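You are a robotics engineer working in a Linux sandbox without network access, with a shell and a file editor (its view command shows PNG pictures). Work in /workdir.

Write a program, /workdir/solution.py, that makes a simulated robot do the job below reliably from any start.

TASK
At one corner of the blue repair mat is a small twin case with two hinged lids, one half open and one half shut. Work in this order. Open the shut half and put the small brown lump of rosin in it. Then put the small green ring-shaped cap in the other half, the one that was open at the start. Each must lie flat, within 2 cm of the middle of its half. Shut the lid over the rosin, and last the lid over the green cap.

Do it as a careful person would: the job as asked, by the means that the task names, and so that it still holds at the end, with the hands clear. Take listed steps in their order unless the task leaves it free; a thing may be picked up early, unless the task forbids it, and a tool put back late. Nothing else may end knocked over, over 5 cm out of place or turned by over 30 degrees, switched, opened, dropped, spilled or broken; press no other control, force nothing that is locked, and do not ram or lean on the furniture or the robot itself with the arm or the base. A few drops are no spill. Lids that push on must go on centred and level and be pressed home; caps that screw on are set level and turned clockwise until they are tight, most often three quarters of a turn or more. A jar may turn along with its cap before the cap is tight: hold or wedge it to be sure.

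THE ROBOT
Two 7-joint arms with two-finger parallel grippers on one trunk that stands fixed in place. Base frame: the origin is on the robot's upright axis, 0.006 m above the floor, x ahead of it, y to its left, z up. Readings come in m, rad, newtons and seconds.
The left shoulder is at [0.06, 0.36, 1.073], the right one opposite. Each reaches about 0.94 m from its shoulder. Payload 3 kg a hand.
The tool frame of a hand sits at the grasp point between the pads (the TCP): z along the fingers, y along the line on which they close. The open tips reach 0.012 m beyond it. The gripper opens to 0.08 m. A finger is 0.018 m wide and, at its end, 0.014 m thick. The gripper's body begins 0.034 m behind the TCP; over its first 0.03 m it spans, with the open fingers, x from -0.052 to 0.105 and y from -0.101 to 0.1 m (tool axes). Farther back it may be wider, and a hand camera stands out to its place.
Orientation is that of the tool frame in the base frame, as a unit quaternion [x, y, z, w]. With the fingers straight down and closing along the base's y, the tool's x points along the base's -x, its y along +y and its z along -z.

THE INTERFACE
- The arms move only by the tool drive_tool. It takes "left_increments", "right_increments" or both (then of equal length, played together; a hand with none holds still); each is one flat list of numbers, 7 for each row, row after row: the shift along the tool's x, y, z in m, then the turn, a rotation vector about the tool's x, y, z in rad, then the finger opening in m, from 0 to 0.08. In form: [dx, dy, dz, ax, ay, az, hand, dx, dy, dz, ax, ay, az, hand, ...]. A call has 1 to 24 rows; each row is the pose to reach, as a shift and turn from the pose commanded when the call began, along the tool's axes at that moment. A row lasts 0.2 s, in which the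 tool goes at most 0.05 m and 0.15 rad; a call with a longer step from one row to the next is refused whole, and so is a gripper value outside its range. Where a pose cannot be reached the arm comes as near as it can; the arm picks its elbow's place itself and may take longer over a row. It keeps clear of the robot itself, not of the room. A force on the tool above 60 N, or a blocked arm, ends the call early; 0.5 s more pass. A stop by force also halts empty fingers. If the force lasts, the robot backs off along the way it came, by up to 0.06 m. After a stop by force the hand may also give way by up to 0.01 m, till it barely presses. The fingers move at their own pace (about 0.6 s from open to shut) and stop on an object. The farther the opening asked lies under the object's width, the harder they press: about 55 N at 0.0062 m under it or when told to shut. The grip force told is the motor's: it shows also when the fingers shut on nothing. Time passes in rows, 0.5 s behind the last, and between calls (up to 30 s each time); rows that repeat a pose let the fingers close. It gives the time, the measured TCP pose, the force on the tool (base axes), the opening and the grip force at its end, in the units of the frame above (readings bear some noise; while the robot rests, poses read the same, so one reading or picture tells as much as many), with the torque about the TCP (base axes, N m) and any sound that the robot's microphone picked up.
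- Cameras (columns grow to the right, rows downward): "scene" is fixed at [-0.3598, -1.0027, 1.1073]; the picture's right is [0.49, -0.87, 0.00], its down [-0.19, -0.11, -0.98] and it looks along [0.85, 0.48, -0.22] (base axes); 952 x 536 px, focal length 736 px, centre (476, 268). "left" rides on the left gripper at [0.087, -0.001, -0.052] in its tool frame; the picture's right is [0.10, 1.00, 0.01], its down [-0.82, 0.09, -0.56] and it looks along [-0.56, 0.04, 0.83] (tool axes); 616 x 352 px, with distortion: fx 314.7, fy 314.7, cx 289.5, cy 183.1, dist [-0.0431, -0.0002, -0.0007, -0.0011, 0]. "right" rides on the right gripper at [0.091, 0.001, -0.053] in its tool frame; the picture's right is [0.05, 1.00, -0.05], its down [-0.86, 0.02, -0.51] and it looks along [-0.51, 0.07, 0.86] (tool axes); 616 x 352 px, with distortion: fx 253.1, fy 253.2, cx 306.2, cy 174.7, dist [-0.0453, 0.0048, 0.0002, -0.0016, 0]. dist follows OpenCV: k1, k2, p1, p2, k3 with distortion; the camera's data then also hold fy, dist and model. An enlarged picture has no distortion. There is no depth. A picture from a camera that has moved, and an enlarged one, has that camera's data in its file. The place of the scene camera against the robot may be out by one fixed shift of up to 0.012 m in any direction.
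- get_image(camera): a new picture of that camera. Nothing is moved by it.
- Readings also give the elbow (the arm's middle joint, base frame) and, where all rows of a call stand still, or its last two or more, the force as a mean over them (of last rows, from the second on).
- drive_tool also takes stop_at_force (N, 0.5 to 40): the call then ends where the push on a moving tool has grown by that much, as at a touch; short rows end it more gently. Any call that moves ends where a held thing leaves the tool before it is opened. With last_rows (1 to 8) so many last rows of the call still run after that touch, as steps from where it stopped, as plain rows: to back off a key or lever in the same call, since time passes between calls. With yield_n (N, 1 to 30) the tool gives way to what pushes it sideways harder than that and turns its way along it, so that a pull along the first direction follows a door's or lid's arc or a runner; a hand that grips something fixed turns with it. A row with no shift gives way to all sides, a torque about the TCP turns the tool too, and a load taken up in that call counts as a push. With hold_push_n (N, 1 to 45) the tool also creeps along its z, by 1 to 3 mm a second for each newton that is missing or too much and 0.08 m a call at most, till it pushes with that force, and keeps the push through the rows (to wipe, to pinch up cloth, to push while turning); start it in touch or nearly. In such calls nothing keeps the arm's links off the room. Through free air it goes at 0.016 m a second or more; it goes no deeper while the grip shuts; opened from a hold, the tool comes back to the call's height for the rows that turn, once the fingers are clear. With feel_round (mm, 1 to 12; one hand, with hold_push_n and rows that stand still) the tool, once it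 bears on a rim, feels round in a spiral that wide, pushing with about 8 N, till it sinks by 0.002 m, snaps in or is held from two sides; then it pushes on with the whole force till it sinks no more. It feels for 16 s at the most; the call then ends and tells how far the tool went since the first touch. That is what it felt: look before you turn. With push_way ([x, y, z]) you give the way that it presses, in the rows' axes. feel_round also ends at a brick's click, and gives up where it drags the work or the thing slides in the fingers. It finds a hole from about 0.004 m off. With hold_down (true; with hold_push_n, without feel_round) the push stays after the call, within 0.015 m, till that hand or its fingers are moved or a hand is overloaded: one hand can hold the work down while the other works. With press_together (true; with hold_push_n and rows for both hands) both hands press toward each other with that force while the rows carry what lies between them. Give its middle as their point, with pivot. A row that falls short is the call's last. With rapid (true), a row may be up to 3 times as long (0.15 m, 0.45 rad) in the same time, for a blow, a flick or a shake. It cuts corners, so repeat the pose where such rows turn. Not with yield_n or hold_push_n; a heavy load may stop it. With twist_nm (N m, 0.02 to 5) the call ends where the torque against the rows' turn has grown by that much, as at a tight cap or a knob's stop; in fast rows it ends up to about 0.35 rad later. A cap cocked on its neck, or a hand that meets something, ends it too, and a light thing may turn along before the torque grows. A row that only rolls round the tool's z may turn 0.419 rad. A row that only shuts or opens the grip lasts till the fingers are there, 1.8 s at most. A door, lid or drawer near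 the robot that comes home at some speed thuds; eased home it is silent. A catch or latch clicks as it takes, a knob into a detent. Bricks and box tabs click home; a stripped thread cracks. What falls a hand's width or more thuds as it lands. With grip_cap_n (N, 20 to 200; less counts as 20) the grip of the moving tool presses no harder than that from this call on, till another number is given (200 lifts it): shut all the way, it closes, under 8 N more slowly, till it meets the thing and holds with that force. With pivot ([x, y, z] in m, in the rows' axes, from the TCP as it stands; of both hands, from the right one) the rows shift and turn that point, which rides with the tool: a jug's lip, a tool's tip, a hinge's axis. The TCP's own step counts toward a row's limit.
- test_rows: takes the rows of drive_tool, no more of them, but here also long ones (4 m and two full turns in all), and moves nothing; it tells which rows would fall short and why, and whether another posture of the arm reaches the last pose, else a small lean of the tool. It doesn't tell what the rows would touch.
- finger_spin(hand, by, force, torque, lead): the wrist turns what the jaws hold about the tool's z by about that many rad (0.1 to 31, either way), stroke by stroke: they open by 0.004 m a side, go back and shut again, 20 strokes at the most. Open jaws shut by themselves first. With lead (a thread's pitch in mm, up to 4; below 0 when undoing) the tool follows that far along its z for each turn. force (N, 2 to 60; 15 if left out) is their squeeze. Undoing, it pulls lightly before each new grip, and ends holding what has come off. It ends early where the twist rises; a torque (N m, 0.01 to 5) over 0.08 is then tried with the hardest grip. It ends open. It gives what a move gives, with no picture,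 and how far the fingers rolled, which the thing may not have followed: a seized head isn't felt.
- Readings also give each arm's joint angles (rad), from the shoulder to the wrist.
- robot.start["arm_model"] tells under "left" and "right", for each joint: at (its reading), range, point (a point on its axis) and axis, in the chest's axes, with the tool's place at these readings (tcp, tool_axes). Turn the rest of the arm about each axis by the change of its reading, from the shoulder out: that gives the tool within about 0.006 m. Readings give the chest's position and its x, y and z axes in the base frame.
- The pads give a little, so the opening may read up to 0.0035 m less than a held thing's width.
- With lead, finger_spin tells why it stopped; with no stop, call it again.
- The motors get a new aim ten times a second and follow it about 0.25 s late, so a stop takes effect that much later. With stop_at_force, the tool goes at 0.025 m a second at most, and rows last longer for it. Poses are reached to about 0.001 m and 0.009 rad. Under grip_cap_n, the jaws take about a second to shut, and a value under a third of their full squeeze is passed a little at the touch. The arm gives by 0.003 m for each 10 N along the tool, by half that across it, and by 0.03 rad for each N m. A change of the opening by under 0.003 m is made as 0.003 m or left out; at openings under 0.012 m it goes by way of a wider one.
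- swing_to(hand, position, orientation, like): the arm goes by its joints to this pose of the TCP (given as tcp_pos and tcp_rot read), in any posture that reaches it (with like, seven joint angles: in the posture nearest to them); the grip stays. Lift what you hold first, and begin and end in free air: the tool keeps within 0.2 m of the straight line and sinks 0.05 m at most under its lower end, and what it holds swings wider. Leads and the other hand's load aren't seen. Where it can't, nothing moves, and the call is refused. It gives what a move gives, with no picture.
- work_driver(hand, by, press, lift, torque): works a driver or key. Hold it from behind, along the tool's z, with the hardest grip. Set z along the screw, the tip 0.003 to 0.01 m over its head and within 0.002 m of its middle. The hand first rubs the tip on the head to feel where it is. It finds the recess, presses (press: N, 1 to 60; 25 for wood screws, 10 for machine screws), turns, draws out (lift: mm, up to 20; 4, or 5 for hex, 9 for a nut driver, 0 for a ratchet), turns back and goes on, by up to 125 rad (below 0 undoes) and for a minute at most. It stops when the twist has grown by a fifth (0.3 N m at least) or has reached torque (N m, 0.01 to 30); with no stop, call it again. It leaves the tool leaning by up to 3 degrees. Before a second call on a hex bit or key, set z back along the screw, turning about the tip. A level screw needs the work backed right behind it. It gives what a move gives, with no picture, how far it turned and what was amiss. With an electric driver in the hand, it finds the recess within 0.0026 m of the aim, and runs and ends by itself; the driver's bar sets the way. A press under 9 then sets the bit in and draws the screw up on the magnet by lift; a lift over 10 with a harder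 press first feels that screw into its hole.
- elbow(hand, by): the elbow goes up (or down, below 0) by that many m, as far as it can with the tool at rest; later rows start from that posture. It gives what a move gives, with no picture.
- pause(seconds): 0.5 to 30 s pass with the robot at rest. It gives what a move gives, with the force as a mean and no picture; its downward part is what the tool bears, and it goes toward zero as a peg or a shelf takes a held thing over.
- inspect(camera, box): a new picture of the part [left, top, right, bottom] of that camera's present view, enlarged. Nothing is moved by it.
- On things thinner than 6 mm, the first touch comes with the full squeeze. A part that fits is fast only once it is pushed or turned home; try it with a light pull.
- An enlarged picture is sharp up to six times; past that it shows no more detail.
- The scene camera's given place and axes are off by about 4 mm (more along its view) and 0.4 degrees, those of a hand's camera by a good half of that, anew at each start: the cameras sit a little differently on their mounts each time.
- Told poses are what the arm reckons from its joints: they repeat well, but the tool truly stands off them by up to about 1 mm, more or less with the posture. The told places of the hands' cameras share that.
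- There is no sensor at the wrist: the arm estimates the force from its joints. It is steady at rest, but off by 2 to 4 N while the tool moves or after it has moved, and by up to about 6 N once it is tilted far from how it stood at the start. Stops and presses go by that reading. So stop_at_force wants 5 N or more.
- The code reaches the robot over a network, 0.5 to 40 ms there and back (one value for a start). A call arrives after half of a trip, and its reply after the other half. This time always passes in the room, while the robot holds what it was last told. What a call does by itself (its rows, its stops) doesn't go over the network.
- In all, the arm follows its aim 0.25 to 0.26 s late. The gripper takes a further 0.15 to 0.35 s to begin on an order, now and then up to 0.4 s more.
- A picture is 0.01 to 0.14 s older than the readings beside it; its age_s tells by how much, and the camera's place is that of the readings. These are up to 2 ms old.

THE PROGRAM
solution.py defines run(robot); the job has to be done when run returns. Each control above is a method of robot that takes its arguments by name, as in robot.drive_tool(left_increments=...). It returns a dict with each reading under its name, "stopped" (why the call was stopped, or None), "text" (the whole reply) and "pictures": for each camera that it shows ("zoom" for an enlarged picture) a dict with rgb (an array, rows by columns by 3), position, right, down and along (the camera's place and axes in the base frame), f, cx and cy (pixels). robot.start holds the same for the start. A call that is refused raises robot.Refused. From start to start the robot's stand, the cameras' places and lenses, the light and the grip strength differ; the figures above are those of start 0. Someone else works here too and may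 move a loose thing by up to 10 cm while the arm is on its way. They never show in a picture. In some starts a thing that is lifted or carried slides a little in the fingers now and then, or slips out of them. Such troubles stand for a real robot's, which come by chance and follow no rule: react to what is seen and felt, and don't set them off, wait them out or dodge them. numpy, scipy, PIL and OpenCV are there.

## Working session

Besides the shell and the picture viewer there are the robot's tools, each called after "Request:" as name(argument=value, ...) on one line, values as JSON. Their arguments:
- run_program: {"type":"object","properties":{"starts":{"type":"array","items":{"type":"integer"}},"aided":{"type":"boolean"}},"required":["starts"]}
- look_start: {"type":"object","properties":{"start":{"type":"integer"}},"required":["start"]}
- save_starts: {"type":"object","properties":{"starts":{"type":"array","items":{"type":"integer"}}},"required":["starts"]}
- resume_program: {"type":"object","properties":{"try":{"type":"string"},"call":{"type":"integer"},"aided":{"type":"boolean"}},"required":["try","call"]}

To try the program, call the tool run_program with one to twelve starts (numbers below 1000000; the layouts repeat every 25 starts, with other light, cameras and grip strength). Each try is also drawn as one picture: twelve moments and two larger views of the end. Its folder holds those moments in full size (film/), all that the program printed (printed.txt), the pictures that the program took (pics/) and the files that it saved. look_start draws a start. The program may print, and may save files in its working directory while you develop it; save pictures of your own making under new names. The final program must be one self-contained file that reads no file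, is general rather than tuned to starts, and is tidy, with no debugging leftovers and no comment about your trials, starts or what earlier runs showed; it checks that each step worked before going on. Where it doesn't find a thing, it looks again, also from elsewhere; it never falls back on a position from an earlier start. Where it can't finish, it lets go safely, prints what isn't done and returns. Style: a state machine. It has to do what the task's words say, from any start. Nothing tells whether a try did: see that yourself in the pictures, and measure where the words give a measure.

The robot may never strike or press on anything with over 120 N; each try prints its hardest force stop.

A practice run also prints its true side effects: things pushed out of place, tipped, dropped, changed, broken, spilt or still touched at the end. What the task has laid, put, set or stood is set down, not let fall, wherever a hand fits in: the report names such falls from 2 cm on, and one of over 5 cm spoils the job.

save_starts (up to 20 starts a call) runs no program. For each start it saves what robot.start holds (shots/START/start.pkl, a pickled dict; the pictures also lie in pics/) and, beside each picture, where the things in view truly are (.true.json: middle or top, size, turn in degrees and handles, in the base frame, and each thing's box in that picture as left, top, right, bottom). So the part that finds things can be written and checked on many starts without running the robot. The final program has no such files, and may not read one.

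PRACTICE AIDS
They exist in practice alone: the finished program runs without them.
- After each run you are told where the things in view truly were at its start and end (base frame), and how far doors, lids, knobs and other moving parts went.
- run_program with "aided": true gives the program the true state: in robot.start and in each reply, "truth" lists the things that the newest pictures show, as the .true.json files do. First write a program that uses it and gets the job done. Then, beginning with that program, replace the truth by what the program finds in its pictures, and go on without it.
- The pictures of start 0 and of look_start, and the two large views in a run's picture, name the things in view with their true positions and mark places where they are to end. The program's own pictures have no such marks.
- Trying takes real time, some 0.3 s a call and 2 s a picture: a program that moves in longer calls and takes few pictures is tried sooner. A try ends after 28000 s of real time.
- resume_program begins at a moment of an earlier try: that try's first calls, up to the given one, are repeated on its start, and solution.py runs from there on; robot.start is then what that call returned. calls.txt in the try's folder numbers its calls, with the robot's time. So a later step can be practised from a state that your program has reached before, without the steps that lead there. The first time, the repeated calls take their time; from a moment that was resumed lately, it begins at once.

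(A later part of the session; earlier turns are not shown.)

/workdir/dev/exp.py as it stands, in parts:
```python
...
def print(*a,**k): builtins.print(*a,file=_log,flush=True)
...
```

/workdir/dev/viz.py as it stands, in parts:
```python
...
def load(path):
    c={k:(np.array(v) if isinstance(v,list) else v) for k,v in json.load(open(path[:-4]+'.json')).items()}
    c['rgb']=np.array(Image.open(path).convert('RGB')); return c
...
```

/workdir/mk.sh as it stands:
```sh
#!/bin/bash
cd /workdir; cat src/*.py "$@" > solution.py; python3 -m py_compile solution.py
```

Request:
run_program(starts=[15,16,17,18,19])

```text
start 15: the program ran to its end; ended at 181 s after 116 calls; force stops 0; side effects: none; picture: runs/035_start15/film.png
truly, at the start (base frame, m): right screw box lid middle [0.704, 0.005, 0.788], turned to -0.0 degrees (shut 0.0, open 110.0); rosin lump middle [0.583, -0.042, 0.784], turned -92.0 degrees; silicone repair mat middle [0.576, -0.124, 0.784], turned -90.0 degrees; green tube cap middle [0.513, -0.047, 0.783], turned 94.0 degrees; left screw box lid middle [0.735, 0.059, 0.81], turned to 110.0 degrees (shut 0.0, open 110.0); alcohol bottle cap middle [0.55, 0.125, 0.958], turned -2.0 degrees; nozzle cap middle [0.759, -0.299, 0.895], turned -140.0 degrees; alcohol bottle middle [0.55, 0.125, 0.868], turned -2.0 degrees; opened phone middle [0.497, -0.212, 0.787], turned -95.0 degrees; old phone battery middle [0.496, -0.223, 0.787], turned -95.0 degrees; laptop's Ctrl key middle [0.753, -0.345, 0.852], slid to -0.0 (shut 0.0, open 0.002); vibration motor board middle [0.674, -0.287, 0.788], turned 0.0 degrees; lighter fluid bottle middle [0.759, -0.299, 0.83], turned -140.0 degrees; antenna board middle [0.677,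 -0.274, 0.784], turned 1.0 degrees; front camera module middle [0.632, -0.308, 0.783], turned -42.0 degrees; bamboo toothbrush middle [0.518, -0.322, 0.789], turned 27.0 degrees
truly, at the end (base frame, m): right screw box lid middle [0.703, 0.005, 0.788], turned to -0.0 degrees (shut 0.0, open 110.0); silicone repair mat middle [0.575, -0.124, 0.784], turned -90.0 degrees; left screw box lid middle [0.703, 0.059, 0.788], turned to -0.0 degrees (shut 0.0, open 110.0); spare logic board middle [0.66, -0.005, 0.783], turned -89.0 degrees; alcohol bottle cap middle [0.55, 0.125, 0.958], turned -2.0 degrees; phone back cover middle [0.555, 0.028, 0.785], turned -91.0 degrees; camera module middle [0.655, 0.018, 0.783], turned 99.0 degrees; SIM tray middle [0.541, 0.043, 0.783], turned -103.0 degrees; spare charging board middle [0.658, 0.05, 0.783], turned -114.0 degrees; alcohol bottle middle [0.55, 0.125, 0.868], turned -2.0 degrees; opened phone middle [0.497, -0.213, 0.787], turned -95.0 degrees; board cover plate middle [0.65, 0.074, 0.785], turned -98.0 degrees; old phone battery middle [0.496, -0.224, 0.787], turned -95.0 degrees; toothpick middle [0.687, -0.263, 0.782], turned -6.0 degrees; antenna board middle [0.677, -0.274, 0.784], turned 2.0 degrees; nozzle cap middle [0.759, -0.299, 0.895], turned -140.0 degrees
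truly, parts that move: right screw box lid turns from 0 (shut) to 110 (open) degrees: -0 at the start, -0 to 106.8 on the way, -0 at the end; left screw box lid turns from 0 (shut) to 110 (open) degrees: 110 at the start, -0 to 110 on the way, -0 at the end; laptop's Ctrl key slides from 0 (shut) to 2 (open) mm: -0 at the start, -0 to -0 on the way, -0 at the end
Done.

start 16: the program ran to its end; ended at 192 s after 124 calls; force stops 0; side effects: none; picture: runs/035_start16/film.png
truly, at the start (base frame, m): right screw box lid middle [0.86, -0.282, 0.787], turned to -0.0 degrees (shut 0.0, open 110.0); rosin lump middle [0.738, -0.238, 0.783], turned -133.0 degrees; silicone repair mat middle [0.679, -0.294, 0.782], turned -132.0 degrees; green tube cap middle [0.686, -0.199, 0.782], turned -103.0 degrees; left screw box lid middle [0.919, -0.262, 0.809], turned to 110.0 degrees (shut 0.0, open 110.0); nozzle cap middle [0.701, -0.547, 0.894], turned 179.0 degrees; alcohol bottle cap middle [0.828, -0.091, 0.956], turned -48.0 degrees; bamboo toothbrush middle [0.505, -0.405, 0.787], turned -15.0 degrees; green screwdriver middle [0.501, -0.415, 0.784], turned 162.0 degrees; yellow-capped screwdriver middle [0.469, -0.375, 0.784], turned 159.0 degrees; old phone battery middle [0.553, -0.316, 0.785], turned -136.0 degrees; opened phone middle [0.561, -0.309, 0.785], turned -136.0 degrees; laptop's Ctrl key middle [0.666, -0.577, 0.85], slid to -0.0 (shut 0.0, open 0.002); front camera module middle [0.599, -0.47, 0.782], turned -83.0 degrees; laptop's Fn key middle [0.652, -0.592, 0.85], slid to -0.0 (shut 0.0, open 0.002); SIM card middle [0.606, -0.485, 0.78], turned -111.0 degrees
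truly, at the end (base frame, m): right screw box lid middle [0.859, -0.282, 0.787], turned to -0.0 degrees (shut 0.0, open 110.0); rosin lump middle [0.856, -0.279, 0.783], turned 134.0 degrees; silicone repair mat middle [0.678, -0.294, 0.782], turned -132.0 degrees; green tube cap middle [0.891, -0.239, 0.782], turned -119.0 degrees; left screw box lid middle [0.895, -0.242, 0.787], turned to -0.0 degrees (shut 0.0, open 110.0); alcohol bottle cap middle [0.828, -0.091, 0.956], turned -48.0 degrees; spare logic board middle [0.82, -0.261, 0.781], turned -130.0 degrees; phone back cover middle [0.764, -0.167, 0.784], turned -133.0 degrees; camera module middle [0.832, -0.241, 0.782], turned 57.0 degrees; SIM tray middle [0.763, -0.146, 0.782], turned -144.0 degrees; alcohol bottle middle [0.828, -0.091, 0.867], turned -48.0 degrees; spare charging board middle [0.855, -0.219, 0.782], turned -155.0 degrees; board cover plate middle [0.866, -0.195, 0.784], turned -139.0 degrees; opened phone middle [0.561, -0.308, 0.785], turned -136.0 degrees; old phone battery middle [0.553, -0.316, 0.785], turned -136.0 degrees; toothpick middle [0.67, -0.472, 0.781], turned -47.0 degrees
truly, parts that move: right screw box lid turns from 0 (shut) to 110 (open) degrees: -0 at the start, -0 to 107.1 on the way, -0 at the end; left screw box lid turns from 0 (shut) to 110 (open) degrees: 110 at the start, -0 to 110 on the way, -0 at the end; laptop's Ctrl key slides from 0 (shut) to 2 (open) mm: -0 at the start, -0 to -0 on the way, -0 at the end; laptop's Fn key slides from 0 (shut) to 2 (open) mm: -0 at the start, -0 to -0 on the way, -0 at the end; left desk drawer slides from 0 (shut) to 310 (open) mm: 0 at the start, 0 to 0 on the way, 0 at the end
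Done.

start 17: the program ran to its end; ended at 181 s after 117 calls; force stops 0; side effects: none; picture: runs/035_start17/film.png
truly, at the start (base frame, m): right screw box lid middle [0.839, -0.306, 0.795], turned to -0.0 degrees (shut 0.0, open 110.0); rosin lump middle [0.722, -0.249, 0.791], turned -139.0 degrees; silicone repair mat middle [0.658, -0.299, 0.791], turned -138.0 degrees; green tube cap middle [0.667, -0.206, 0.79], turned 22.0 degrees; left screw box lid middle [0.9, -0.293, 0.817], turned to 110.0 degrees (shut 0.0, open 110.0); yellow-capped screwdriver middle [0.44, -0.357, 0.792], turned 153.0 degrees; bamboo toothbrush middle [0.473, -0.39, 0.795], turned -21.0 degrees; old phone battery middle [0.53, -0.307, 0.794], turned -142.0 degrees; green screwdriver middle [0.468, -0.4, 0.792], turned 156.0 degrees; opened phone middle [0.539, -0.301, 0.793], turned -142.0 degrees; curved paper cutting middle [0.351, -0.418, 0.788], its own corners [[0.338, -0.406, 0.788], [0.333, -0.408, 0.788], [0.359, -0.437, 0.788], [0.369, -0.426, 0.788]], 100% lying open; long paper cutting middle [0.432, -0.472, 0.787], its own corners [[0.433, -0.433, 0.785], [0.411, -0.505, 0.788], [0.422, -0.504, 0.788], [0.449, -0.45, 0.785]], 100% lying open; plastic pry sheet middle [0.388, -0.462, 0.788], its own corners [[0.393, -0.43, 0.788], [0.356, -0.459, 0.788], [0.4, -0.505, 0.788], [0.429, -0.469, 0.788]], 100% lying open; front camera module middle [0.559, -0.465, 0.79], turned -89.0 degrees; nozzle cap middle [0.652, -0.552, 0.902], turned 173.0 degrees; SIM card middle [0.564, -0.481, 0.788], turned -117.0 degrees
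truly, at the end (base frame, m): right screw box lid middle [0.838, -0.304, 0.795], turned to 0.0 degrees (shut 0.0, open 110.0); rosin lump middle [0.835, -0.3, 0.791], turned 127.0 degrees; silicone repair mat middle [0.657, -0.298, 0.791], turned -138.0 degrees; green tube cap middle [0.876, -0.265, 0.79], turned 22.0 degrees; left screw box lid middle [0.878, -0.268, 0.795], turned to -0.0 degrees (shut 0.0, open 110.0); alcohol bottle cap middle [0.83, -0.117, 0.964], turned -44.0 degrees; spare logic board middle [0.801, -0.28, 0.79], turned -136.0 degrees; phone back cover middle [0.755, -0.181, 0.792], turned -138.0 degrees; camera module middle [0.815, -0.261, 0.79], turned 51.0 degrees; SIM tray middle [0.757, -0.16, 0.79], turned -150.0 degrees; alcohol bottle middle [0.83, -0.117, 0.875], turned -44.0 degrees; spare charging board middle [0.841, -0.241, 0.79], turned -161.0 degrees; board cover plate middle [0.853, -0.219, 0.792], turned -145.0 degrees; opened phone middle [0.538, -0.3, 0.793], turned -142.0 degrees; old phone battery middle [0.53, -0.307, 0.794], turned -142.0 degrees; antenna board middle [0.615, -0.474, 0.791], turned -46.0 degrees
truly, parts that move: right screw box lid turns from 0 (shut) to 110 (open) degrees: -0 at the start, -0 to 104.6 on the way, 0 at the end; left screw box lid turns from 0 (shut) to 110 (open) degrees: 110 at the start, -0 to 110 on the way, -0 at the end; left desk drawer slides from 0 (shut) to 310 (open) mm: -0 at the start, -0 to -0 on the way, -0 at the end
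Done.

start 18: the program ran to its end; ended at 227 s after 168 calls; force stops 1, the hardest at 60 N; side effects: sub board tipped; picture: runs/035_start18/film.png
truly, at the start (base frame, m): right screw box lid middle [0.84, -0.277, 0.785], turned to -0.0 degrees (shut 0.0, open 110.0); rosin lump middle [0.718, -0.233, 0.781], turned -134.0 degrees; silicone repair mat middle [0.659, -0.288, 0.78], turned -132.0 degrees; green tube cap middle [0.658, -0.191, 0.78], turned -145.0 degrees; left screw box lid middle [0.897, -0.256, 0.808], turned to 101.5 degrees (shut 0.0, open 110.0); nozzle cap middle [0.679, -0.541, 0.892], turned 178.0 degrees; laptop's Ctrl key middle [0.644, -0.571, 0.848], slid to -0.0 (shut 0.0, open 0.002); green screwdriver middle [0.48, -0.409, 0.782], turned 162.0 degrees; bamboo toothbrush middle [0.484, -0.398, 0.785], turned -15.0 degrees; laptop's Fn key middle [0.629, -0.587, 0.848], slid to -0.0 (shut 0.0, open 0.002); yellow-capped screwdriver middle [0.448, -0.368, 0.782], turned 159.0 degrees; laptop's Shift key middle [0.648, -0.595, 0.856], slid to -0.0 (shut 0.0, open 0.002); laptop's Home key middle [0.615, -0.602, 0.848], slid to -0.0 (shut 0.0, open 0.002); old phone battery middle [0.533, -0.31, 0.783], turned -137.0 degrees; front camera module middle [0.577, -0.464, 0.78], turned -84.0 degrees; alcohol bottle cap middle [0.809, -0.088, 0.954], turned -31.0 degrees
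truly, at the end (base frame, m): right screw box lid middle [0.842, -0.27, 0.785], turned to 0.0 degrees (shut 0.0, open 110.0); rosin lump middle [0.838, -0.268, 0.781], turned 136.0 degrees; silicone repair mat middle [0.661, -0.286, 0.78], turned -131.0 degrees; green tube cap middle [0.875, -0.228, 0.78], turned -145.0 degrees; left screw box lid middle [0.877, -0.23, 0.785], turned to -0.0 degrees (shut 0.0, open 110.0); alcohol bottle cap middle [0.809, -0.088, 0.954], turned -31.0 degrees; spare logic board middle [0.802, -0.251, 0.779], turned -130.0 degrees; phone back cover middle [0.745, -0.158, 0.782], turned -132.0 degrees; camera module middle [0.813, -0.232, 0.78], turned 59.0 degrees; SIM tray middle [0.744, -0.138, 0.78], turned -144.0 degrees; alcohol bottle middle [0.809, -0.088, 0.864], turned -31.0 degrees; spare charging board middle [0.837, -0.209, 0.779], turned -155.0 degrees; board cover plate middle [0.846, -0.186, 0.781], turned -138.0 degrees; opened phone middle [0.542, -0.302, 0.783], turned -136.0 degrees; old phone battery middle [0.534, -0.31, 0.783], turned -136.0 degrees; toothpick middle [0.658, -0.46, 0.779], turned -41.0 degrees
truly, parts that move: right screw box lid turns from 0 (shut) to 110 (open) degrees: -0 at the start, -0 to 107.7 on the way, 0 at the end; left screw box lid turns from 0 (shut) to 110 (open) degrees: 101.5 at the start, -0 to 101.5 on the way, -0 at the end; laptop's Ctrl key slides from 0 (shut) to 2 (open) mm: -0 at the start, -0 to -0 on the way, -0 at the end; laptop's Fn key slides from 0 (shut) to 2 (open) mm: -0 at the start, -0 to -0 on the way, -0 at the end; laptop's Shift key slides from 0 (shut) to 2 (open) mm: -0 at the start, -0 to -0 on the way, -0 at the end; laptop's Home key slides from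 0 (shut) to 2 (open) mm: -0 at the start, -0 to -0 on the way, -0 at the end; left desk drawer slides from 0 (shut) to 310 (open) mm: 0 at the start, 0 to 0 on the way, 0 at the end
Done.

start 19: the program ran to its end; ended at 180 s after 111 calls; force stops 0; side effects: none; picture: runs/035_start19/film.png
truly, at the start (base frame, m): right screw box lid middle [0.781, 0.316, 0.783], turned to -0.0 degrees (shut 0.0, open 110.0); rosin lump middle [0.658, 0.275, 0.778], turned -95.0 degrees; silicone repair mat middle [0.646, 0.194, 0.778], turned -94.0 degrees; green tube cap middle [0.589, 0.272, 0.778], turned 112.0 degrees; left screw box lid middle [0.815, 0.367, 0.805], turned to 110.0 degrees (shut 0.0, open 110.0); nozzle cap middle [0.819, 0.009, 0.889], turned -143.0 degrees; laptop's Ctrl key middle [0.811, -0.036, 0.846], slid to -0.0 (shut 0.0, open 0.002); laptop's Fn key middle [0.809, -0.057, 0.846], slid to -0.0 (shut 0.0, open 0.002); laptop's Home key middle [0.807, -0.078, 0.846], slid to -0.0 (shut 0.0, open 0.002); laptop's Shift key middle [0.829, -0.052, 0.854], slid to -0.0 (shut 0.0, open 0.002); green screwdriver middle [0.581, -0.011, 0.78], turned -159.0 degrees; alcohol bottle cap middle [0.64, 0.445, 0.952], turned 0.0 degrees; laptop's Alt key middle [0.805, -0.1, 0.846], slid to -0.0 (shut 0.0, open 0.002); bamboo toothbrush middle [0.577, -0.001, 0.783], turned 23.0 degrees; laptop's Z key middle [0.826, -0.087, 0.854], slid to -0.0 (shut 0.0, open 0.002); laptop's Caps key middle [0.849, -0.049, 0.862], slid to -0.0 (shut 0.0, open 0.002)
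truly, at the end (base frame, m): right screw box lid middle [0.78, 0.316, 0.783], turned to -0.0 degrees (shut 0.0, open 110.0); rosin lump middle [0.776, 0.316, 0.778], turned 174.0 degrees; silicone repair mat middle [0.646, 0.194, 0.778], turned -93.0 degrees; green tube cap middle [0.78, 0.369, 0.778], turned 111.0 degrees; left screw box lid middle [0.783, 0.37, 0.783], turned to -0.0 degrees (shut 0.0, open 110.0); spare logic board middle [0.737, 0.308, 0.777], turned -92.0 degrees; alcohol bottle cap middle [0.64, 0.445, 0.952], turned 0.0 degrees; phone back cover middle [0.634, 0.346, 0.78], turned -94.0 degrees; camera module middle [0.733, 0.331, 0.777], turned 95.0 degrees; SIM tray middle [0.621, 0.363, 0.778], turned -106.0 degrees; spare charging board middle [0.738, 0.363, 0.777], turned -117.0 degrees; alcohol bottle middle [0.64, 0.445, 0.862], turned 0.0 degrees; opened phone middle [0.562, 0.11, 0.781], turned -98.0 degrees; board cover plate middle [0.731, 0.388, 0.779], turned -101.0 degrees; old phone battery middle [0.561, 0.099, 0.781], turned -98.0 degrees; antenna board middle [0.739, 0.039, 0.778], turned -2.0 degrees
truly, parts that move: right screw box lid turns from 0 (shut) to 110 (open) degrees: -0 at the start, -0 to 106 on the way, -0 at the end; left screw box lid turns from 0 (shut) to 110 (open) degrees: 110 at the start, -0 to 110 on the way, -0 at the end; laptop's Ctrl key slides from 0 (shut) to 2 (open) mm: -0 at the start, -0 to -0 on the way, -0 at the end; laptop's Fn key slides from 0 (shut) to 2 (open) mm: -0 at the start, -0 to -0 on the way, -0 at the end; laptop's Home key slides from 0 (shut) to 2 (open) mm: -0 at the start, -0 to -0 on the way, -0 at the end; laptop's Shift key slides from 0 (shut) to 2 (open) mm: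 -0 at the start, -0 to -0 on the way, -0 at the end; laptop's Alt key slides from 0 (shut) to 2 (open) mm: -0 at the start, -0 to -0 on the way, -0 at the end; laptop's Z key slides from 0 (shut) to 2 (open) mm: -0 at the start, -0 to -0 on the way, -0 at the end
Done.
```

View /workdir/runs/035_start18/film.png

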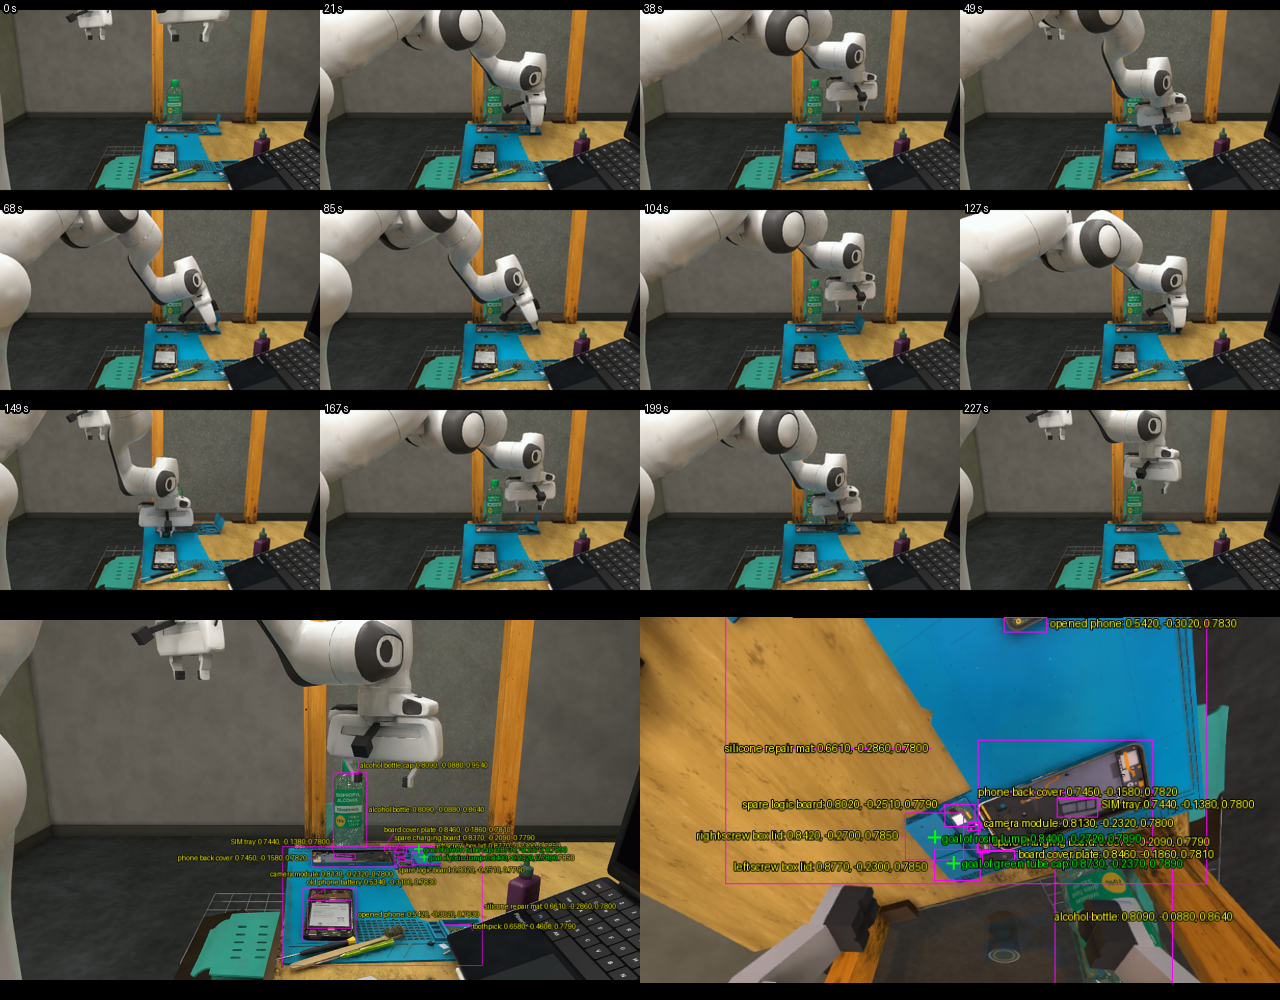

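```bash
cd /workdir && ls runs/035_start18 runs/035_start18/film runs/035_start18/pics | head -80; sed -n 1,100p runs/035_start18/calls.txt | cut -c1-170
```

```text
runs/035_start18:
calls.txt
film
film.png
pics
printed.txt
solution.py

runs/035_start18/film:
00_0s.png
01_21s.png
02_38s.png
03_49s.png
04_68s.png
05_85s.png
06_104s.png
07_127s.png
08_149s.png
09_167s.png
10_199s.png
11_227s.png

runs/035_start18/pics:
000_left.json
000_left.png
000_right.json
000_right.png
000_scene.json
000_scene.png
005_zoom.json
005_zoom.png
008_zoom.json
008_zoom.png
010_zoom.json
010_zoom.png
030_zoom.json
030_zoom.png
031_zoom.json
031_zoom.png
057_zoom.json
057_zoom.png
058_zoom.json
058_zoom.png
068_zoom.json
068_zoom.png
069_zoom.json
069_zoom.png
078_zoom.json
078_zoom.png
079_zoom.json
079_zoom.png
086_zoom.json
086_zoom.png
087_zoom.json
087_zoom.png
089_right.json
089_right.png
090_zoom.json
090_zoom.png
092_zoom.json
092_zoom.png
095_zoom.json
095_zoom.png
112_zoom.json
112_zoom.png
113_zoom.json
113_zoom.png
114_zoom.json
114_zoom.png
116_right.json
116_right.png
117_zoom.json
117_zoom.png
119_zoom.json
119_zoom.png
122_zoom.json
122_zoom.png
137_zoom.json
137_zoom.png
138_zoom.json
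1 5.5 s drive_tool
2 7.8 s drive_tool
3 9.6 s drive_tool
4 9.6 s inspect
5 13.2 s drive_tool
6 13.2 s inspect
7 18.1 s drive_tool
8 18.1 s inspect
9 21.0 s drive_tool
10 21.7 s drive_tool
11 24.4 s drive_tool
12 26.0 s drive_tool
13 26.7 s drive_tool
14 27.4 s drive_tool
15 28.1 s drive_tool
16 28.8 s drive_tool
17 29.5 s drive_tool
18 30.2 s drive_tool
19 30.9 s drive_tool
20 32.4 s drive_tool
21 33.3 s drive_tool
22 34.0 s drive_tool
23 38.1 s drive_tool
24 38.1 s inspect
25 38.3 s inspect
26 40.3 s drive_tool
27 41.4 s drive_tool
28 43.7 s drive_tool
29 45.0 s drive_tool
30 46.1 s drive_tool
31 47.2 s drive_tool
32 48.3 s drive_tool
33 49.2 s drive_tool
34 49.9 s drive_tool
35 50.6 s drive_tool
36 51.4 s drive_tool
37 52.1 s drive_tool
38 52.8 s drive_tool
39 53.5 s drive_tool
40 54.2 s drive_tool
41 54.9 s drive_tool
42 55.6 s drive_tool
43 57.9 s drive_tool
44 58.8 s drive_tool
45 59.7 s drive_tool
46 61.6 s drive_tool
47 61.6 s inspect
48 61.8 s inspect
49 67.8 s drive_tool
50 69.3 s drive_tool
51 71.0 s drive_tool
52 73.1 s drive_tool
53 74.0 s drive_tool
54 78.1 s drive_tool
55 78.2 s inspect
56 78.3 s inspect
57 82.8 s drive_tool
58 84.5 s drive_tool
59 86.0 s drive_tool
60 87.9 s drive_tool
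61 89.0 s drive_tool
62 93.0 s drive_tool
63 93.0 s inspect
64 93.2 s inspect
65 98.5 s drive_tool
66 101.6 s drive_tool
67 102.3 s drive_tool
68 103.8 s drive_tool
69 103.8 s inspect
70 104.1 s inspect
71 106.1 s drive_tool
72 106.1 s get_image
73 106.4 s inspect
74 107.9 s drive_tool
75 108.0 s inspect
76 111.1 s drive_tool
77 111.1 s inspect
78 112.3 s drive_tool
79 113.0 s drive_tool
80 116.2 s drive_tool
81 116.9 s drive_tool
82 118.6 s drive_tool
83 119.5 s drive_tool
84 123.5 s drive_tool
85 124.4 s drive_tool
86 127.4 s drive_tool
87 128.1 s drive_tool
88 129.0 s drive_tool
89 130.3 s drive_tool
90 134.4 s drive_tool
91 134.4 s inspect
92 134.7 s inspect
93 134.8 s inspect
94 136.7 s drive_tool
95 136.7 s get_image
96 136.9 s inspect
97 138.5 s drive_tool
98 138.5 s inspect
99 141.8 s drive_tool
100 141.8 s inspect
```

```bash
cd /workdir && cat > dev/mont.py <<'EOF'
import sys,glob,cv2,numpy as np
run,out,*ns=sys.argv[1:]
ims=[]
for n in ns:
    p=glob.glob(f'{run}/pics/{int(n):03d}_*.png')[0]; im=cv2.resize(cv2.imread(p),(616,352)); cv2.putText(im,n,(5,25),0,0.8,(255,255,255),2); ims.append(im)
while len(ims)%2: ims.append(ims[0]*0)
cv2.imwrite(out,np.vstack([np.hstack(ims[i:i+2]) for i in range(0,len(ims),2)]))
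EOF
python3 dev/mont.py runs/035_start18 /tmp/m18.png 8 30 57 68 86 137; grep -l "sub board" -r shots/*/ 2>/dev/null | head -3; cat runs/035_start18/printed.txt | head; sed -n 100,170p runs/035_start18/calls.txt | grep -v "s drive_tool$\|inspect$"
```

```text
Done.
```

View /tmp/m18.png

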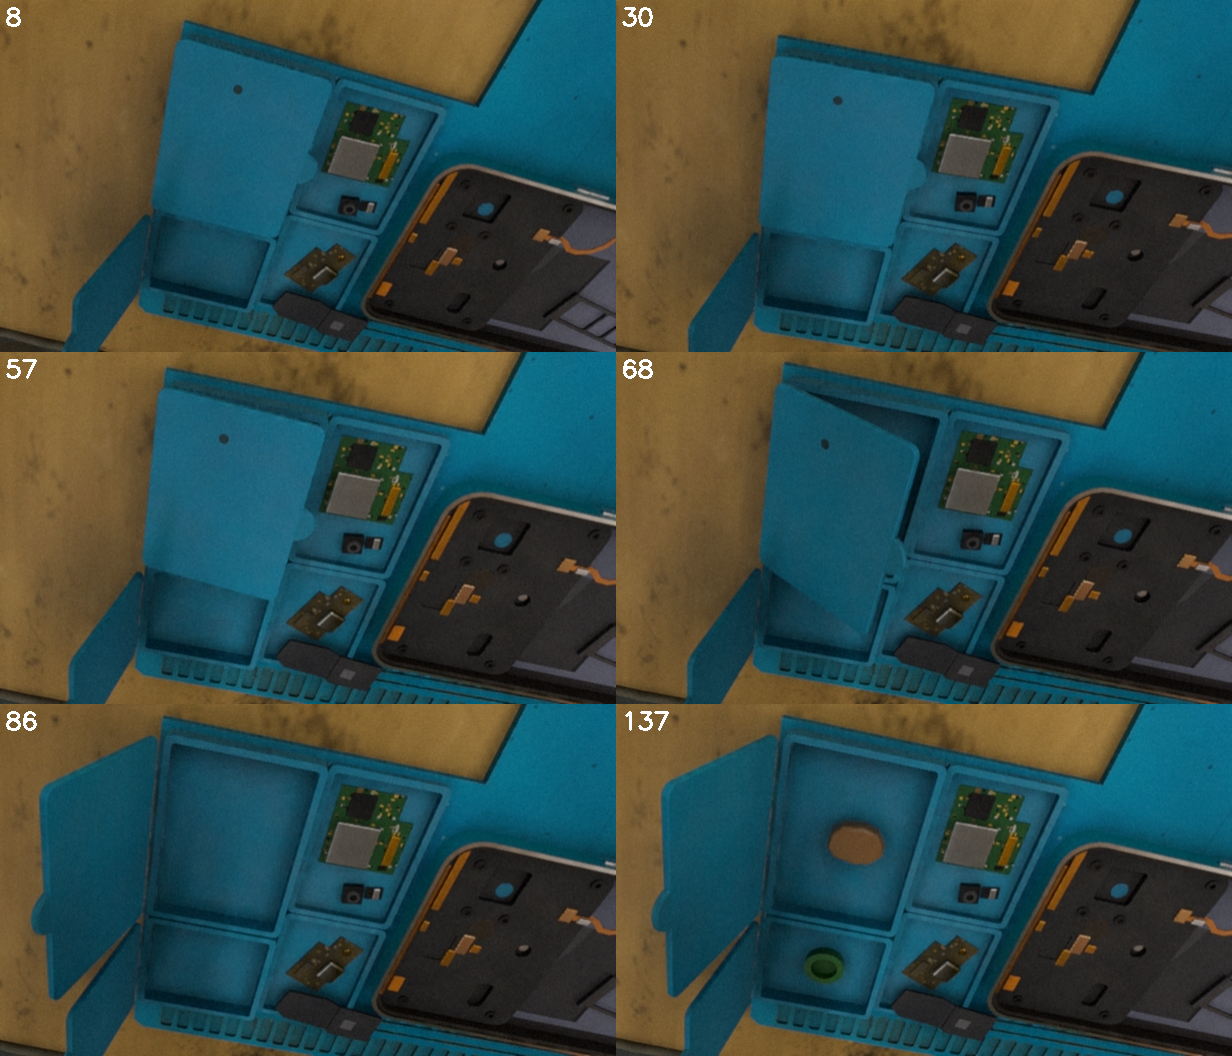

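```bash
cd /workdir && cat > /tmp/sb.py <<'EOF'
import pickle,glob,numpy as np
np.set_printoptions(precision=1,suppress=True)
names={}
for p in sorted(glob.glob('runs/0[23]*/rec.pkl'))[-40:]:
    R=[r for r in pickle.load(open(p,'rb')) if r[0]=='match' and len(r)>5]
    if not R: continue
    r=R[-1]; f=r[2]
    for n,t in r[5].items():
        c=t.get('centre')
        if c is not None: names.setdefault(n,[]).append((p[5:16],(np.array(c)-f['origin'])@f['axes']*1000,t.get('size'),t.get('tilt')))
for n,v in names.items(): print(n,len(v),v[-1][1],v[-1][2],sorted({x[3] for x in v if x[3] is not None})[-3:])
EOF
python3 /tmp/sb.py; grep -rl "sub board" --include=*.json --include=*.txt . | head
```

```text
right screw box lid 39 [-22.9 -27.8   1. ] None []
rosin lump 39 [-28.  -28.1  -3. ] [0.016, 0.012, 0.006] [0, 90, 180]
silicone repair mat 39 [-150.4 -156.5   -4. ] [0.45, 0.3, 0.012] [0]
green tube cap 39 [-25.2  25.   -4. ] [0.015, 0.015, 0.004] [11, 163, 180]
left screw box lid 39 [-23.1  25.7   1. ] None []
nozzle cap 29 [  31.8 -335.7  106.6] [0.019, 0.018, 0.026] [0]
green screwdriver 27 [-198.5 -365.    -1. ] [0.111, 0.01, 0.01] [8, 9]
bamboo toothbrush 26 [-203.8 -354.9    2. ] [0.181, 0.012, 0.014] [0]
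yellow-capped screwdriver 32 [-254.8 -355.8   -2. ] [0.12, 0.012, 0.012] [9]
laptop's Ctrl key 24 [  26.  -380.6   63.6] None []
front camera module 12 [ -91.2 -339.    -3.8] [0.007, 0.012, 0.004] [0]
laptop's Fn key 24 [  25.3 -402.6   63.6] None []
long paper cutting 21 [-170.8 -438.7   -7.8] None []
old phone battery 39 [-230.8 -256.    -1. ] [0.09, 0.063, 0.006] [0]
laptop's Home key 20 [  24.7 -423.1   63.6] None []
SIM card 11 [ -75.1 -346.8   -5.7] [0.012, 0.009, 0.001] [0]
spare logic board 39 [-65.6 -38.4  -5. ] [0.026, 0.024, 0.003] [0, 10]
camera module 39 [-70.7 -15.5  -4. ] [0.007, 0.013, 0.004] [0, 90]
phone back cover 39 [-170.2   -4.7   -2. ] [0.077, 0.166, 0.008] [0]
spare charging board 39 [-67.5  17.3  -5. ] [0.026, 0.015, 0.004] [0, 10]
SIM tray 39 [-184.4   10.2   -4. ] [0.015, 0.042, 0.001] [0]
board cover plate 39 [-75.5  41.5  -3. ] [0.017, 0.04, 0.002] [0, 10]
alcohol bottle cap 39 [-163.6   93.2  170. ] [0.038, 0.037, 0.027] [0]
alcohol bottle 39 [-163.6   93.2   80. ] [0.073, 0.042, 0.18] [0]
opened phone 39 [-230.5 -246.    -1. ] [0.164, 0.075, 0.011] [0]
left desk drawer 39 [-112.4 -189.7 -107. ] None []
toothpick 24 [ -38.6 -296.4   -6.4] [0.046, 0.002, 0.002] [1]
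phone screw 28 [-186.   -33.9   -4. ] [0.003, 0.002, 0.002] [35, 36, 56]
solder wire coil 28 [ -23.8 -308.    -4. ] [0.014, 0.014, 0.004] [0]
curved paper cutting 17 [-264.7 -463.4   -6.8] None []
plastic pry sheet 11 [-208.1 -464.6   -5.8] None []
computer mouse 11 [-223.6 -543.4   10.1] [0.056, 0.095, 0.032] [2]
mouse wheel 9 [-198.9 -542.1   12.1] None []
antenna board 28 [ -49.9 -307.6   -4. ] [0.03, 0.014, 0.005] [0]
vibration motor board 8 [ -51.5 -319.     1.5] [0.02, 0.011, 0.003] [0]
chip 2 [-135.  -269.4   -4.5] [0.003, 0.003, 0.001] [0]
laptop lid 3 [ 136.5 -533.8  214.6] None []
laptop's Shift key 10 [  44.9 -396.    71.6] None []
laptop's Z key 7 [  43.3 -430.7   71.6] None []
laptop's Alt key 5 [  24.  -445.    63.6] None []
laptop's A key 5 [  63.8 -420.7   79.6] None []
laptop's X key 3 [  49.8 -446.5   73. ] None []
laptop's Caps key 4 [  70.2 -385.5   80.8] None []
laptop's S key 1 [  64.2 -437.1   81.3] None []
lighter fluid bottle 1 [  37.3 -329.6   42.3] [0.053, 0.025, 0.104] [0]
pointed paper cutting 3 [-175.2 -519.    -5.9] None []
mouse pad 2 [-203.2 -566.    -7.6] [0.248, 0.206, 0.003] [0]
laptop's Space key 1 [  24.7 -507.5   64.4] None []
laptop's Tab key 2 [  89.2 -383.    88.8] None []
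laptop's Q key 1 [  86.  -412.3   89.2] None []
```

```bash
cd /workdir && cp solution.py /tmp/final_v1.py && cat > solution.py <<'EOF'
import json, itertools
def run(robot):
    T = {t['name']: t for t in robot.start['truth']}
    for x, y in itertools.product(range(400, 720, 80), range(340, 500, 45)):
        r = robot.inspect(camera='scene', box=[x, y, x + 110, y + 60])
        for t in r.get('truth') or []:
            if t['name'] == 'sub board': print(x, y, t)
            T[t['name']] = t
    json.dump(T, open('all.json', 'w'))
EOF
```

```text
(no output)
```

Request:
run_program(starts=[18], aided=true)

```text
start 18: the program ran to its end; ended at 0 s after 16 calls; force stops 0; side effects: none; picture: runs/036_start18/film.png
truly, at the start (base frame, m): right screw box lid middle [0.84, -0.277, 0.785], turned to -0.0 degrees (shut 0.0, open 110.0); rosin lump middle [0.718, -0.233, 0.781], turned -134.0 degrees; silicone repair mat middle [0.659, -0.288, 0.78], turned -132.0 degrees; green tube cap middle [0.658, -0.191, 0.78], turned -145.0 degrees; left screw box lid middle [0.897, -0.256, 0.808], turned to 101.5 degrees (shut 0.0, open 110.0); nozzle cap middle [0.679, -0.541, 0.892], turned 178.0 degrees; laptop's Ctrl key middle [0.644, -0.571, 0.848], slid to -0.0 (shut 0.0, open 0.002); green screwdriver middle [0.48, -0.409, 0.782], turned 162.0 degrees; bamboo toothbrush middle [0.484, -0.398, 0.785], turned -15.0 degrees; laptop's Fn key middle [0.629, -0.587, 0.848], slid to -0.0 (shut 0.0, open 0.002); yellow-capped screwdriver middle [0.448, -0.368, 0.782], turned 159.0 degrees; laptop's Shift key middle [0.648, -0.595, 0.856], slid to -0.0 (shut 0.0, open 0.002); laptop's Home key middle [0.615, -0.602, 0.848], slid to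 -0.0 (shut 0.0, open 0.002); old phone battery middle [0.533, -0.31, 0.783], turned -137.0 degrees; front camera module middle [0.577, -0.464, 0.78], turned -84.0 degrees; alcohol bottle cap middle [0.809, -0.088, 0.954], turned -31.0 degrees
truly, at the end (base frame, m): right screw box lid middle [0.84, -0.277, 0.785], turned to -0.0 degrees (shut 0.0, open 110.0); rosin lump middle [0.718, -0.233, 0.781], turned -134.0 degrees; silicone repair mat middle [0.659, -0.288, 0.78], turned -132.0 degrees; green tube cap middle [0.658, -0.191, 0.78], turned -145.0 degrees; left screw box lid middle [0.897, -0.256, 0.808], turned to 101.5 degrees (shut 0.0, open 110.0); nozzle cap middle [0.679, -0.541, 0.892], turned 178.0 degrees; laptop's Ctrl key middle [0.644, -0.571, 0.848], slid to -0.0 (shut 0.0, open 0.002); green screwdriver middle [0.48, -0.409, 0.782], turned 162.0 degrees; bamboo toothbrush middle [0.484, -0.398, 0.785], turned -15.0 degrees; laptop's Fn key middle [0.629, -0.587, 0.848], slid to -0.0 (shut 0.0, open 0.002); yellow-capped screwdriver middle [0.448, -0.368, 0.782], turned 159.0 degrees; laptop's Shift key middle [0.648, -0.595, 0.856], slid to -0.0 (shut 0.0, open 0.002); laptop's Home key middle [0.615, -0.602, 0.848], slid to -0.0 (shut 0.0, open 0.002); old phone battery middle [0.533, -0.31, 0.783], turned -137.0 degrees; front camera module middle [0.577, -0.464, 0.78], turned -84.0 degrees; alcohol bottle cap middle [0.809, -0.088, 0.954], turned -31.0 degrees
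truly, parts that move: right screw box lid turns from 0 (shut) to 110 (open) degrees: -0 at the start, -0 to -0 on the way, -0 at the end; left screw box lid turns from 0 (shut) to 110 (open) degrees: 101.5 at the start, 101.5 to 101.5 on the way, 101.5 at the end; laptop's Ctrl key slides from 0 (shut) to 2 (open) mm: -0 at the start, -0 to -0 on the way, -0 at the end; laptop's Fn key slides from 0 (shut) to 2 (open) mm: -0 at the start, -0 to -0 on the way, -0 at the end; laptop's Shift key slides from 0 (shut) to 2 (open) mm: -0 at the start, -0 to -0 on the way, -0 at the end; laptop's Home key slides from 0 (shut) to 2 (open) mm: -0 at the start, -0 to -0 on the way, -0 at the end
```

```bash
cd /workdir && cp /tmp/final_v1.py solution.py && python3 - <<'EOF'
import json,numpy as np
np.set_printoptions(precision=1,suppress=True)
T=json.load(open('runs/036_start18/all.json'))
O=(np.array(T['left screw box lid']['pivot'])+T['right screw box lid']['pivot'])/2
d=O-T['silicone repair mat']['centre']; y=np.arctan2(d[1],d[0])-np.arctan2(156.7,150)
R=np.array([[np.cos(y),-np.sin(y),0],[np.sin(y),np.cos(y),0],[0,0,1]])
for n,t in T.items():
    if 'key' not in n: print(n,(np.array(t['centre'])-O)@R*1000,t.get('size'),t.get('tilt'))
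EOF
python3 dev/mont.py runs/036_start18 /tmp/m.png 6 7 10 11 
```

```text
right screw box lid [-23.2 -26.5   0. ] None None
rosin lump [-143.1  -76.    -4. ] [0.018, 0.013, 0.006] 0
silicone repair mat [-149.7 -156.4   -5. ] [0.45, 0.3, 0.012] 0
green tube cap [-215.7  -85.3   -5. ] [0.015, 0.015, 0.004] 0
left screw box lid [ 4.8 27.4 23. ] None None
nozzle cap [  35.3 -330.1  107. ] [0.019, 0.018, 0.026] 0
green screwdriver [-200.8 -366.4   -3. ] [0.116, 0.011, 0.011] 9
bamboo toothbrush [-205.2 -355.5    0. ] [0.181, 0.012, 0.014] 0
yellow-capped screwdriver [-252.  -357.5   -3. ] [0.114, 0.011, 0.011] 9
old phone battery [-228.1 -257.5   -2. ] [0.09, 0.063, 0.006] 0
front camera module [ -92.  -341.8   -5. ] [0.007, 0.012, 0.004] 0
alcohol bottle cap [-173.3   92.5  169. ] [0.038, 0.037, 0.027] 0
chip [-133.9 -270.4   -7. ] [0.003, 0.003, 0.001] 0
microphone [-122.9 -292.9   -7. ] [0.003, 0.002, 0.001] 0
```

View /tmp/m.png

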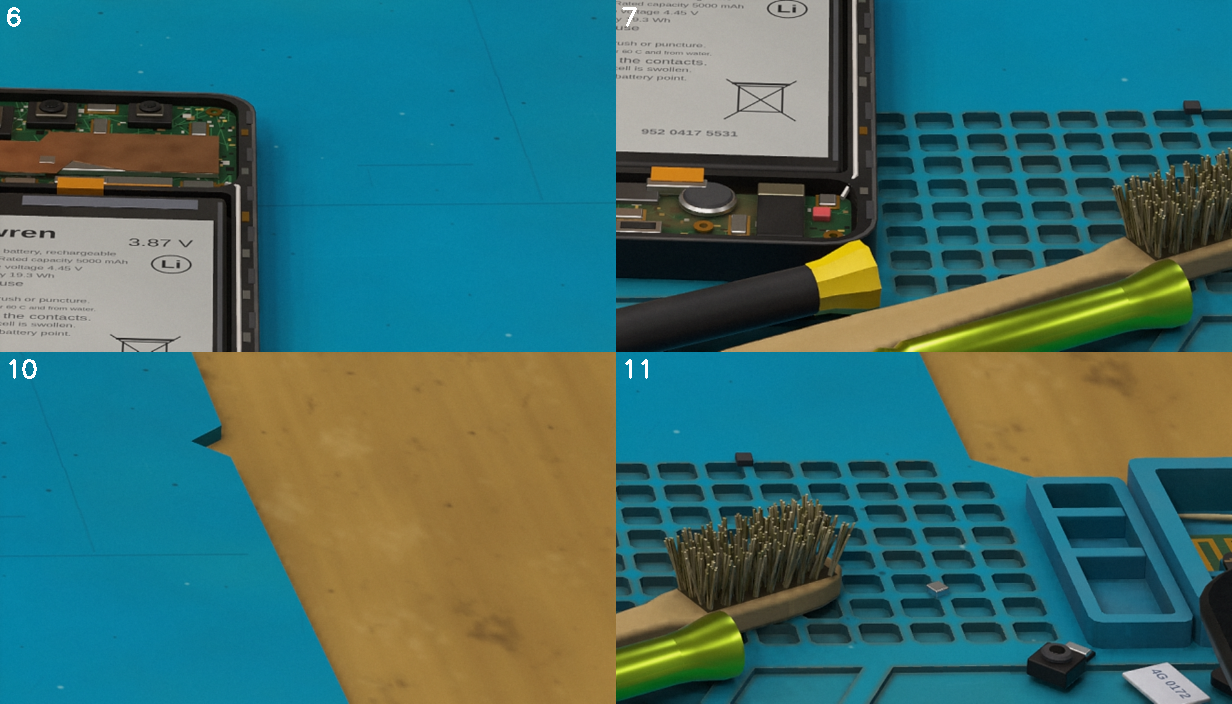

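```bash
cd /workdir && ./mk.sh dev/hook.py && cat lg
```

```text
#!/bin/bash
# usage: lg <run-prefix> [from-state-regex]
d=$(ls -d /workdir/runs/$1* | tail -1)
cat $d/out.txt | tr -s ' ' | sed 's/array//g; s/\[ /[/g; s/ \]/]/g; s/ (right)//; s/ (left)//' | cut -c1-170 | awk -v p="${2:-.}" '$0~p{f=1} f'
```

Request:
run_program(starts=[18], aided=true)

```text
start 18: the program ran to its end; ended at 222 s after 166 calls; force stops 1, the hardest at 65 N; side effects: none; picture: runs/037_start18/film.png
truly, at the start (base frame, m): right screw box lid middle [0.84, -0.277, 0.785], turned to -0.0 degrees (shut 0.0, open 110.0); rosin lump middle [0.718, -0.233, 0.781], turned -134.0 degrees; silicone repair mat middle [0.659, -0.288, 0.78], turned -132.0 degrees; green tube cap middle [0.658, -0.191, 0.78], turned -145.0 degrees; left screw box lid middle [0.897, -0.256, 0.808], turned to 101.5 degrees (shut 0.0, open 110.0); nozzle cap middle [0.679, -0.541, 0.892], turned 178.0 degrees; laptop's Ctrl key middle [0.644, -0.571, 0.848], slid to -0.0 (shut 0.0, open 0.002); green screwdriver middle [0.48, -0.409, 0.782], turned 162.0 degrees; bamboo toothbrush middle [0.484, -0.398, 0.785], turned -15.0 degrees; laptop's Fn key middle [0.629, -0.587, 0.848], slid to -0.0 (shut 0.0, open 0.002); yellow-capped screwdriver middle [0.448, -0.368, 0.782], turned 159.0 degrees; laptop's Shift key middle [0.648, -0.595, 0.856], slid to -0.0 (shut 0.0, open 0.002); laptop's Home key middle [0.615, -0.602, 0.848], slid to -0.0 (shut 0.0, open 0.002); old phone battery middle [0.533, -0.31, 0.783], turned -137.0 degrees; front camera module middle [0.577, -0.464, 0.78], turned -84.0 degrees; alcohol bottle cap middle [0.809, -0.088, 0.954], turned -31.0 degrees
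truly, at the end (base frame, m): right screw box lid middle [0.843, -0.271, 0.785], turned to 0.0 degrees (shut 0.0, open 110.0); rosin lump middle [0.84, -0.268, 0.781], turned 136.0 degrees; silicone repair mat middle [0.662, -0.285, 0.78], turned -131.0 degrees; green tube cap middle [0.875, -0.228, 0.78], turned -146.0 degrees; left screw box lid middle [0.878, -0.23, 0.785], turned to -0.0 degrees (shut 0.0, open 110.0); alcohol bottle cap middle [0.809, -0.088, 0.954], turned -31.0 degrees; spare logic board middle [0.804, -0.251, 0.779], turned -130.0 degrees; phone back cover middle [0.745, -0.158, 0.782], turned -132.0 degrees; camera module middle [0.815, -0.231, 0.78], turned 57.0 degrees; SIM tray middle [0.745, -0.138, 0.78], turned -144.0 degrees; alcohol bottle middle [0.809, -0.088, 0.864], turned -31.0 degrees; spare charging board middle [0.838, -0.208, 0.779], turned -155.0 degrees; opened phone middle [0.545, -0.301, 0.783], turned -135.0 degrees; board cover plate middle [0.848, -0.184, 0.781], turned -138.0 degrees; old phone battery middle [0.537, -0.309, 0.783], turned -135.0 degrees; toothpick middle [0.66, -0.461, 0.779], turned -41.0 degrees
truly, parts that move: right screw box lid turns from 0 (shut) to 110 (open) degrees: -0 at the start, -0 to 108.5 on the way, 0 at the end; left screw box lid turns from 0 (shut) to 110 (open) degrees: 101.5 at the start, -0 to 101.5 on the way, -0 at the end; laptop's Ctrl key slides from 0 (shut) to 2 (open) mm: -0 at the start, -0 to -0 on the way, -0 at the end; laptop's Fn key slides from 0 (shut) to 2 (open) mm: -0 at the start, -0 to -0 on the way, -0 at the end; laptop's Shift key slides from 0 (shut) to 2 (open) mm: -0 at the start, -0 to -0 on the way, -0 at the end; laptop's Home key slides from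 0 (shut) to 2 (open) mm: -0 at the start, -0 to -0 on the way, -0 at the end; left desk drawer slides from 0 (shut) to 310 (open) mm: 0 at the start, 0 to 0 on the way, 0 at the end
Done.
```

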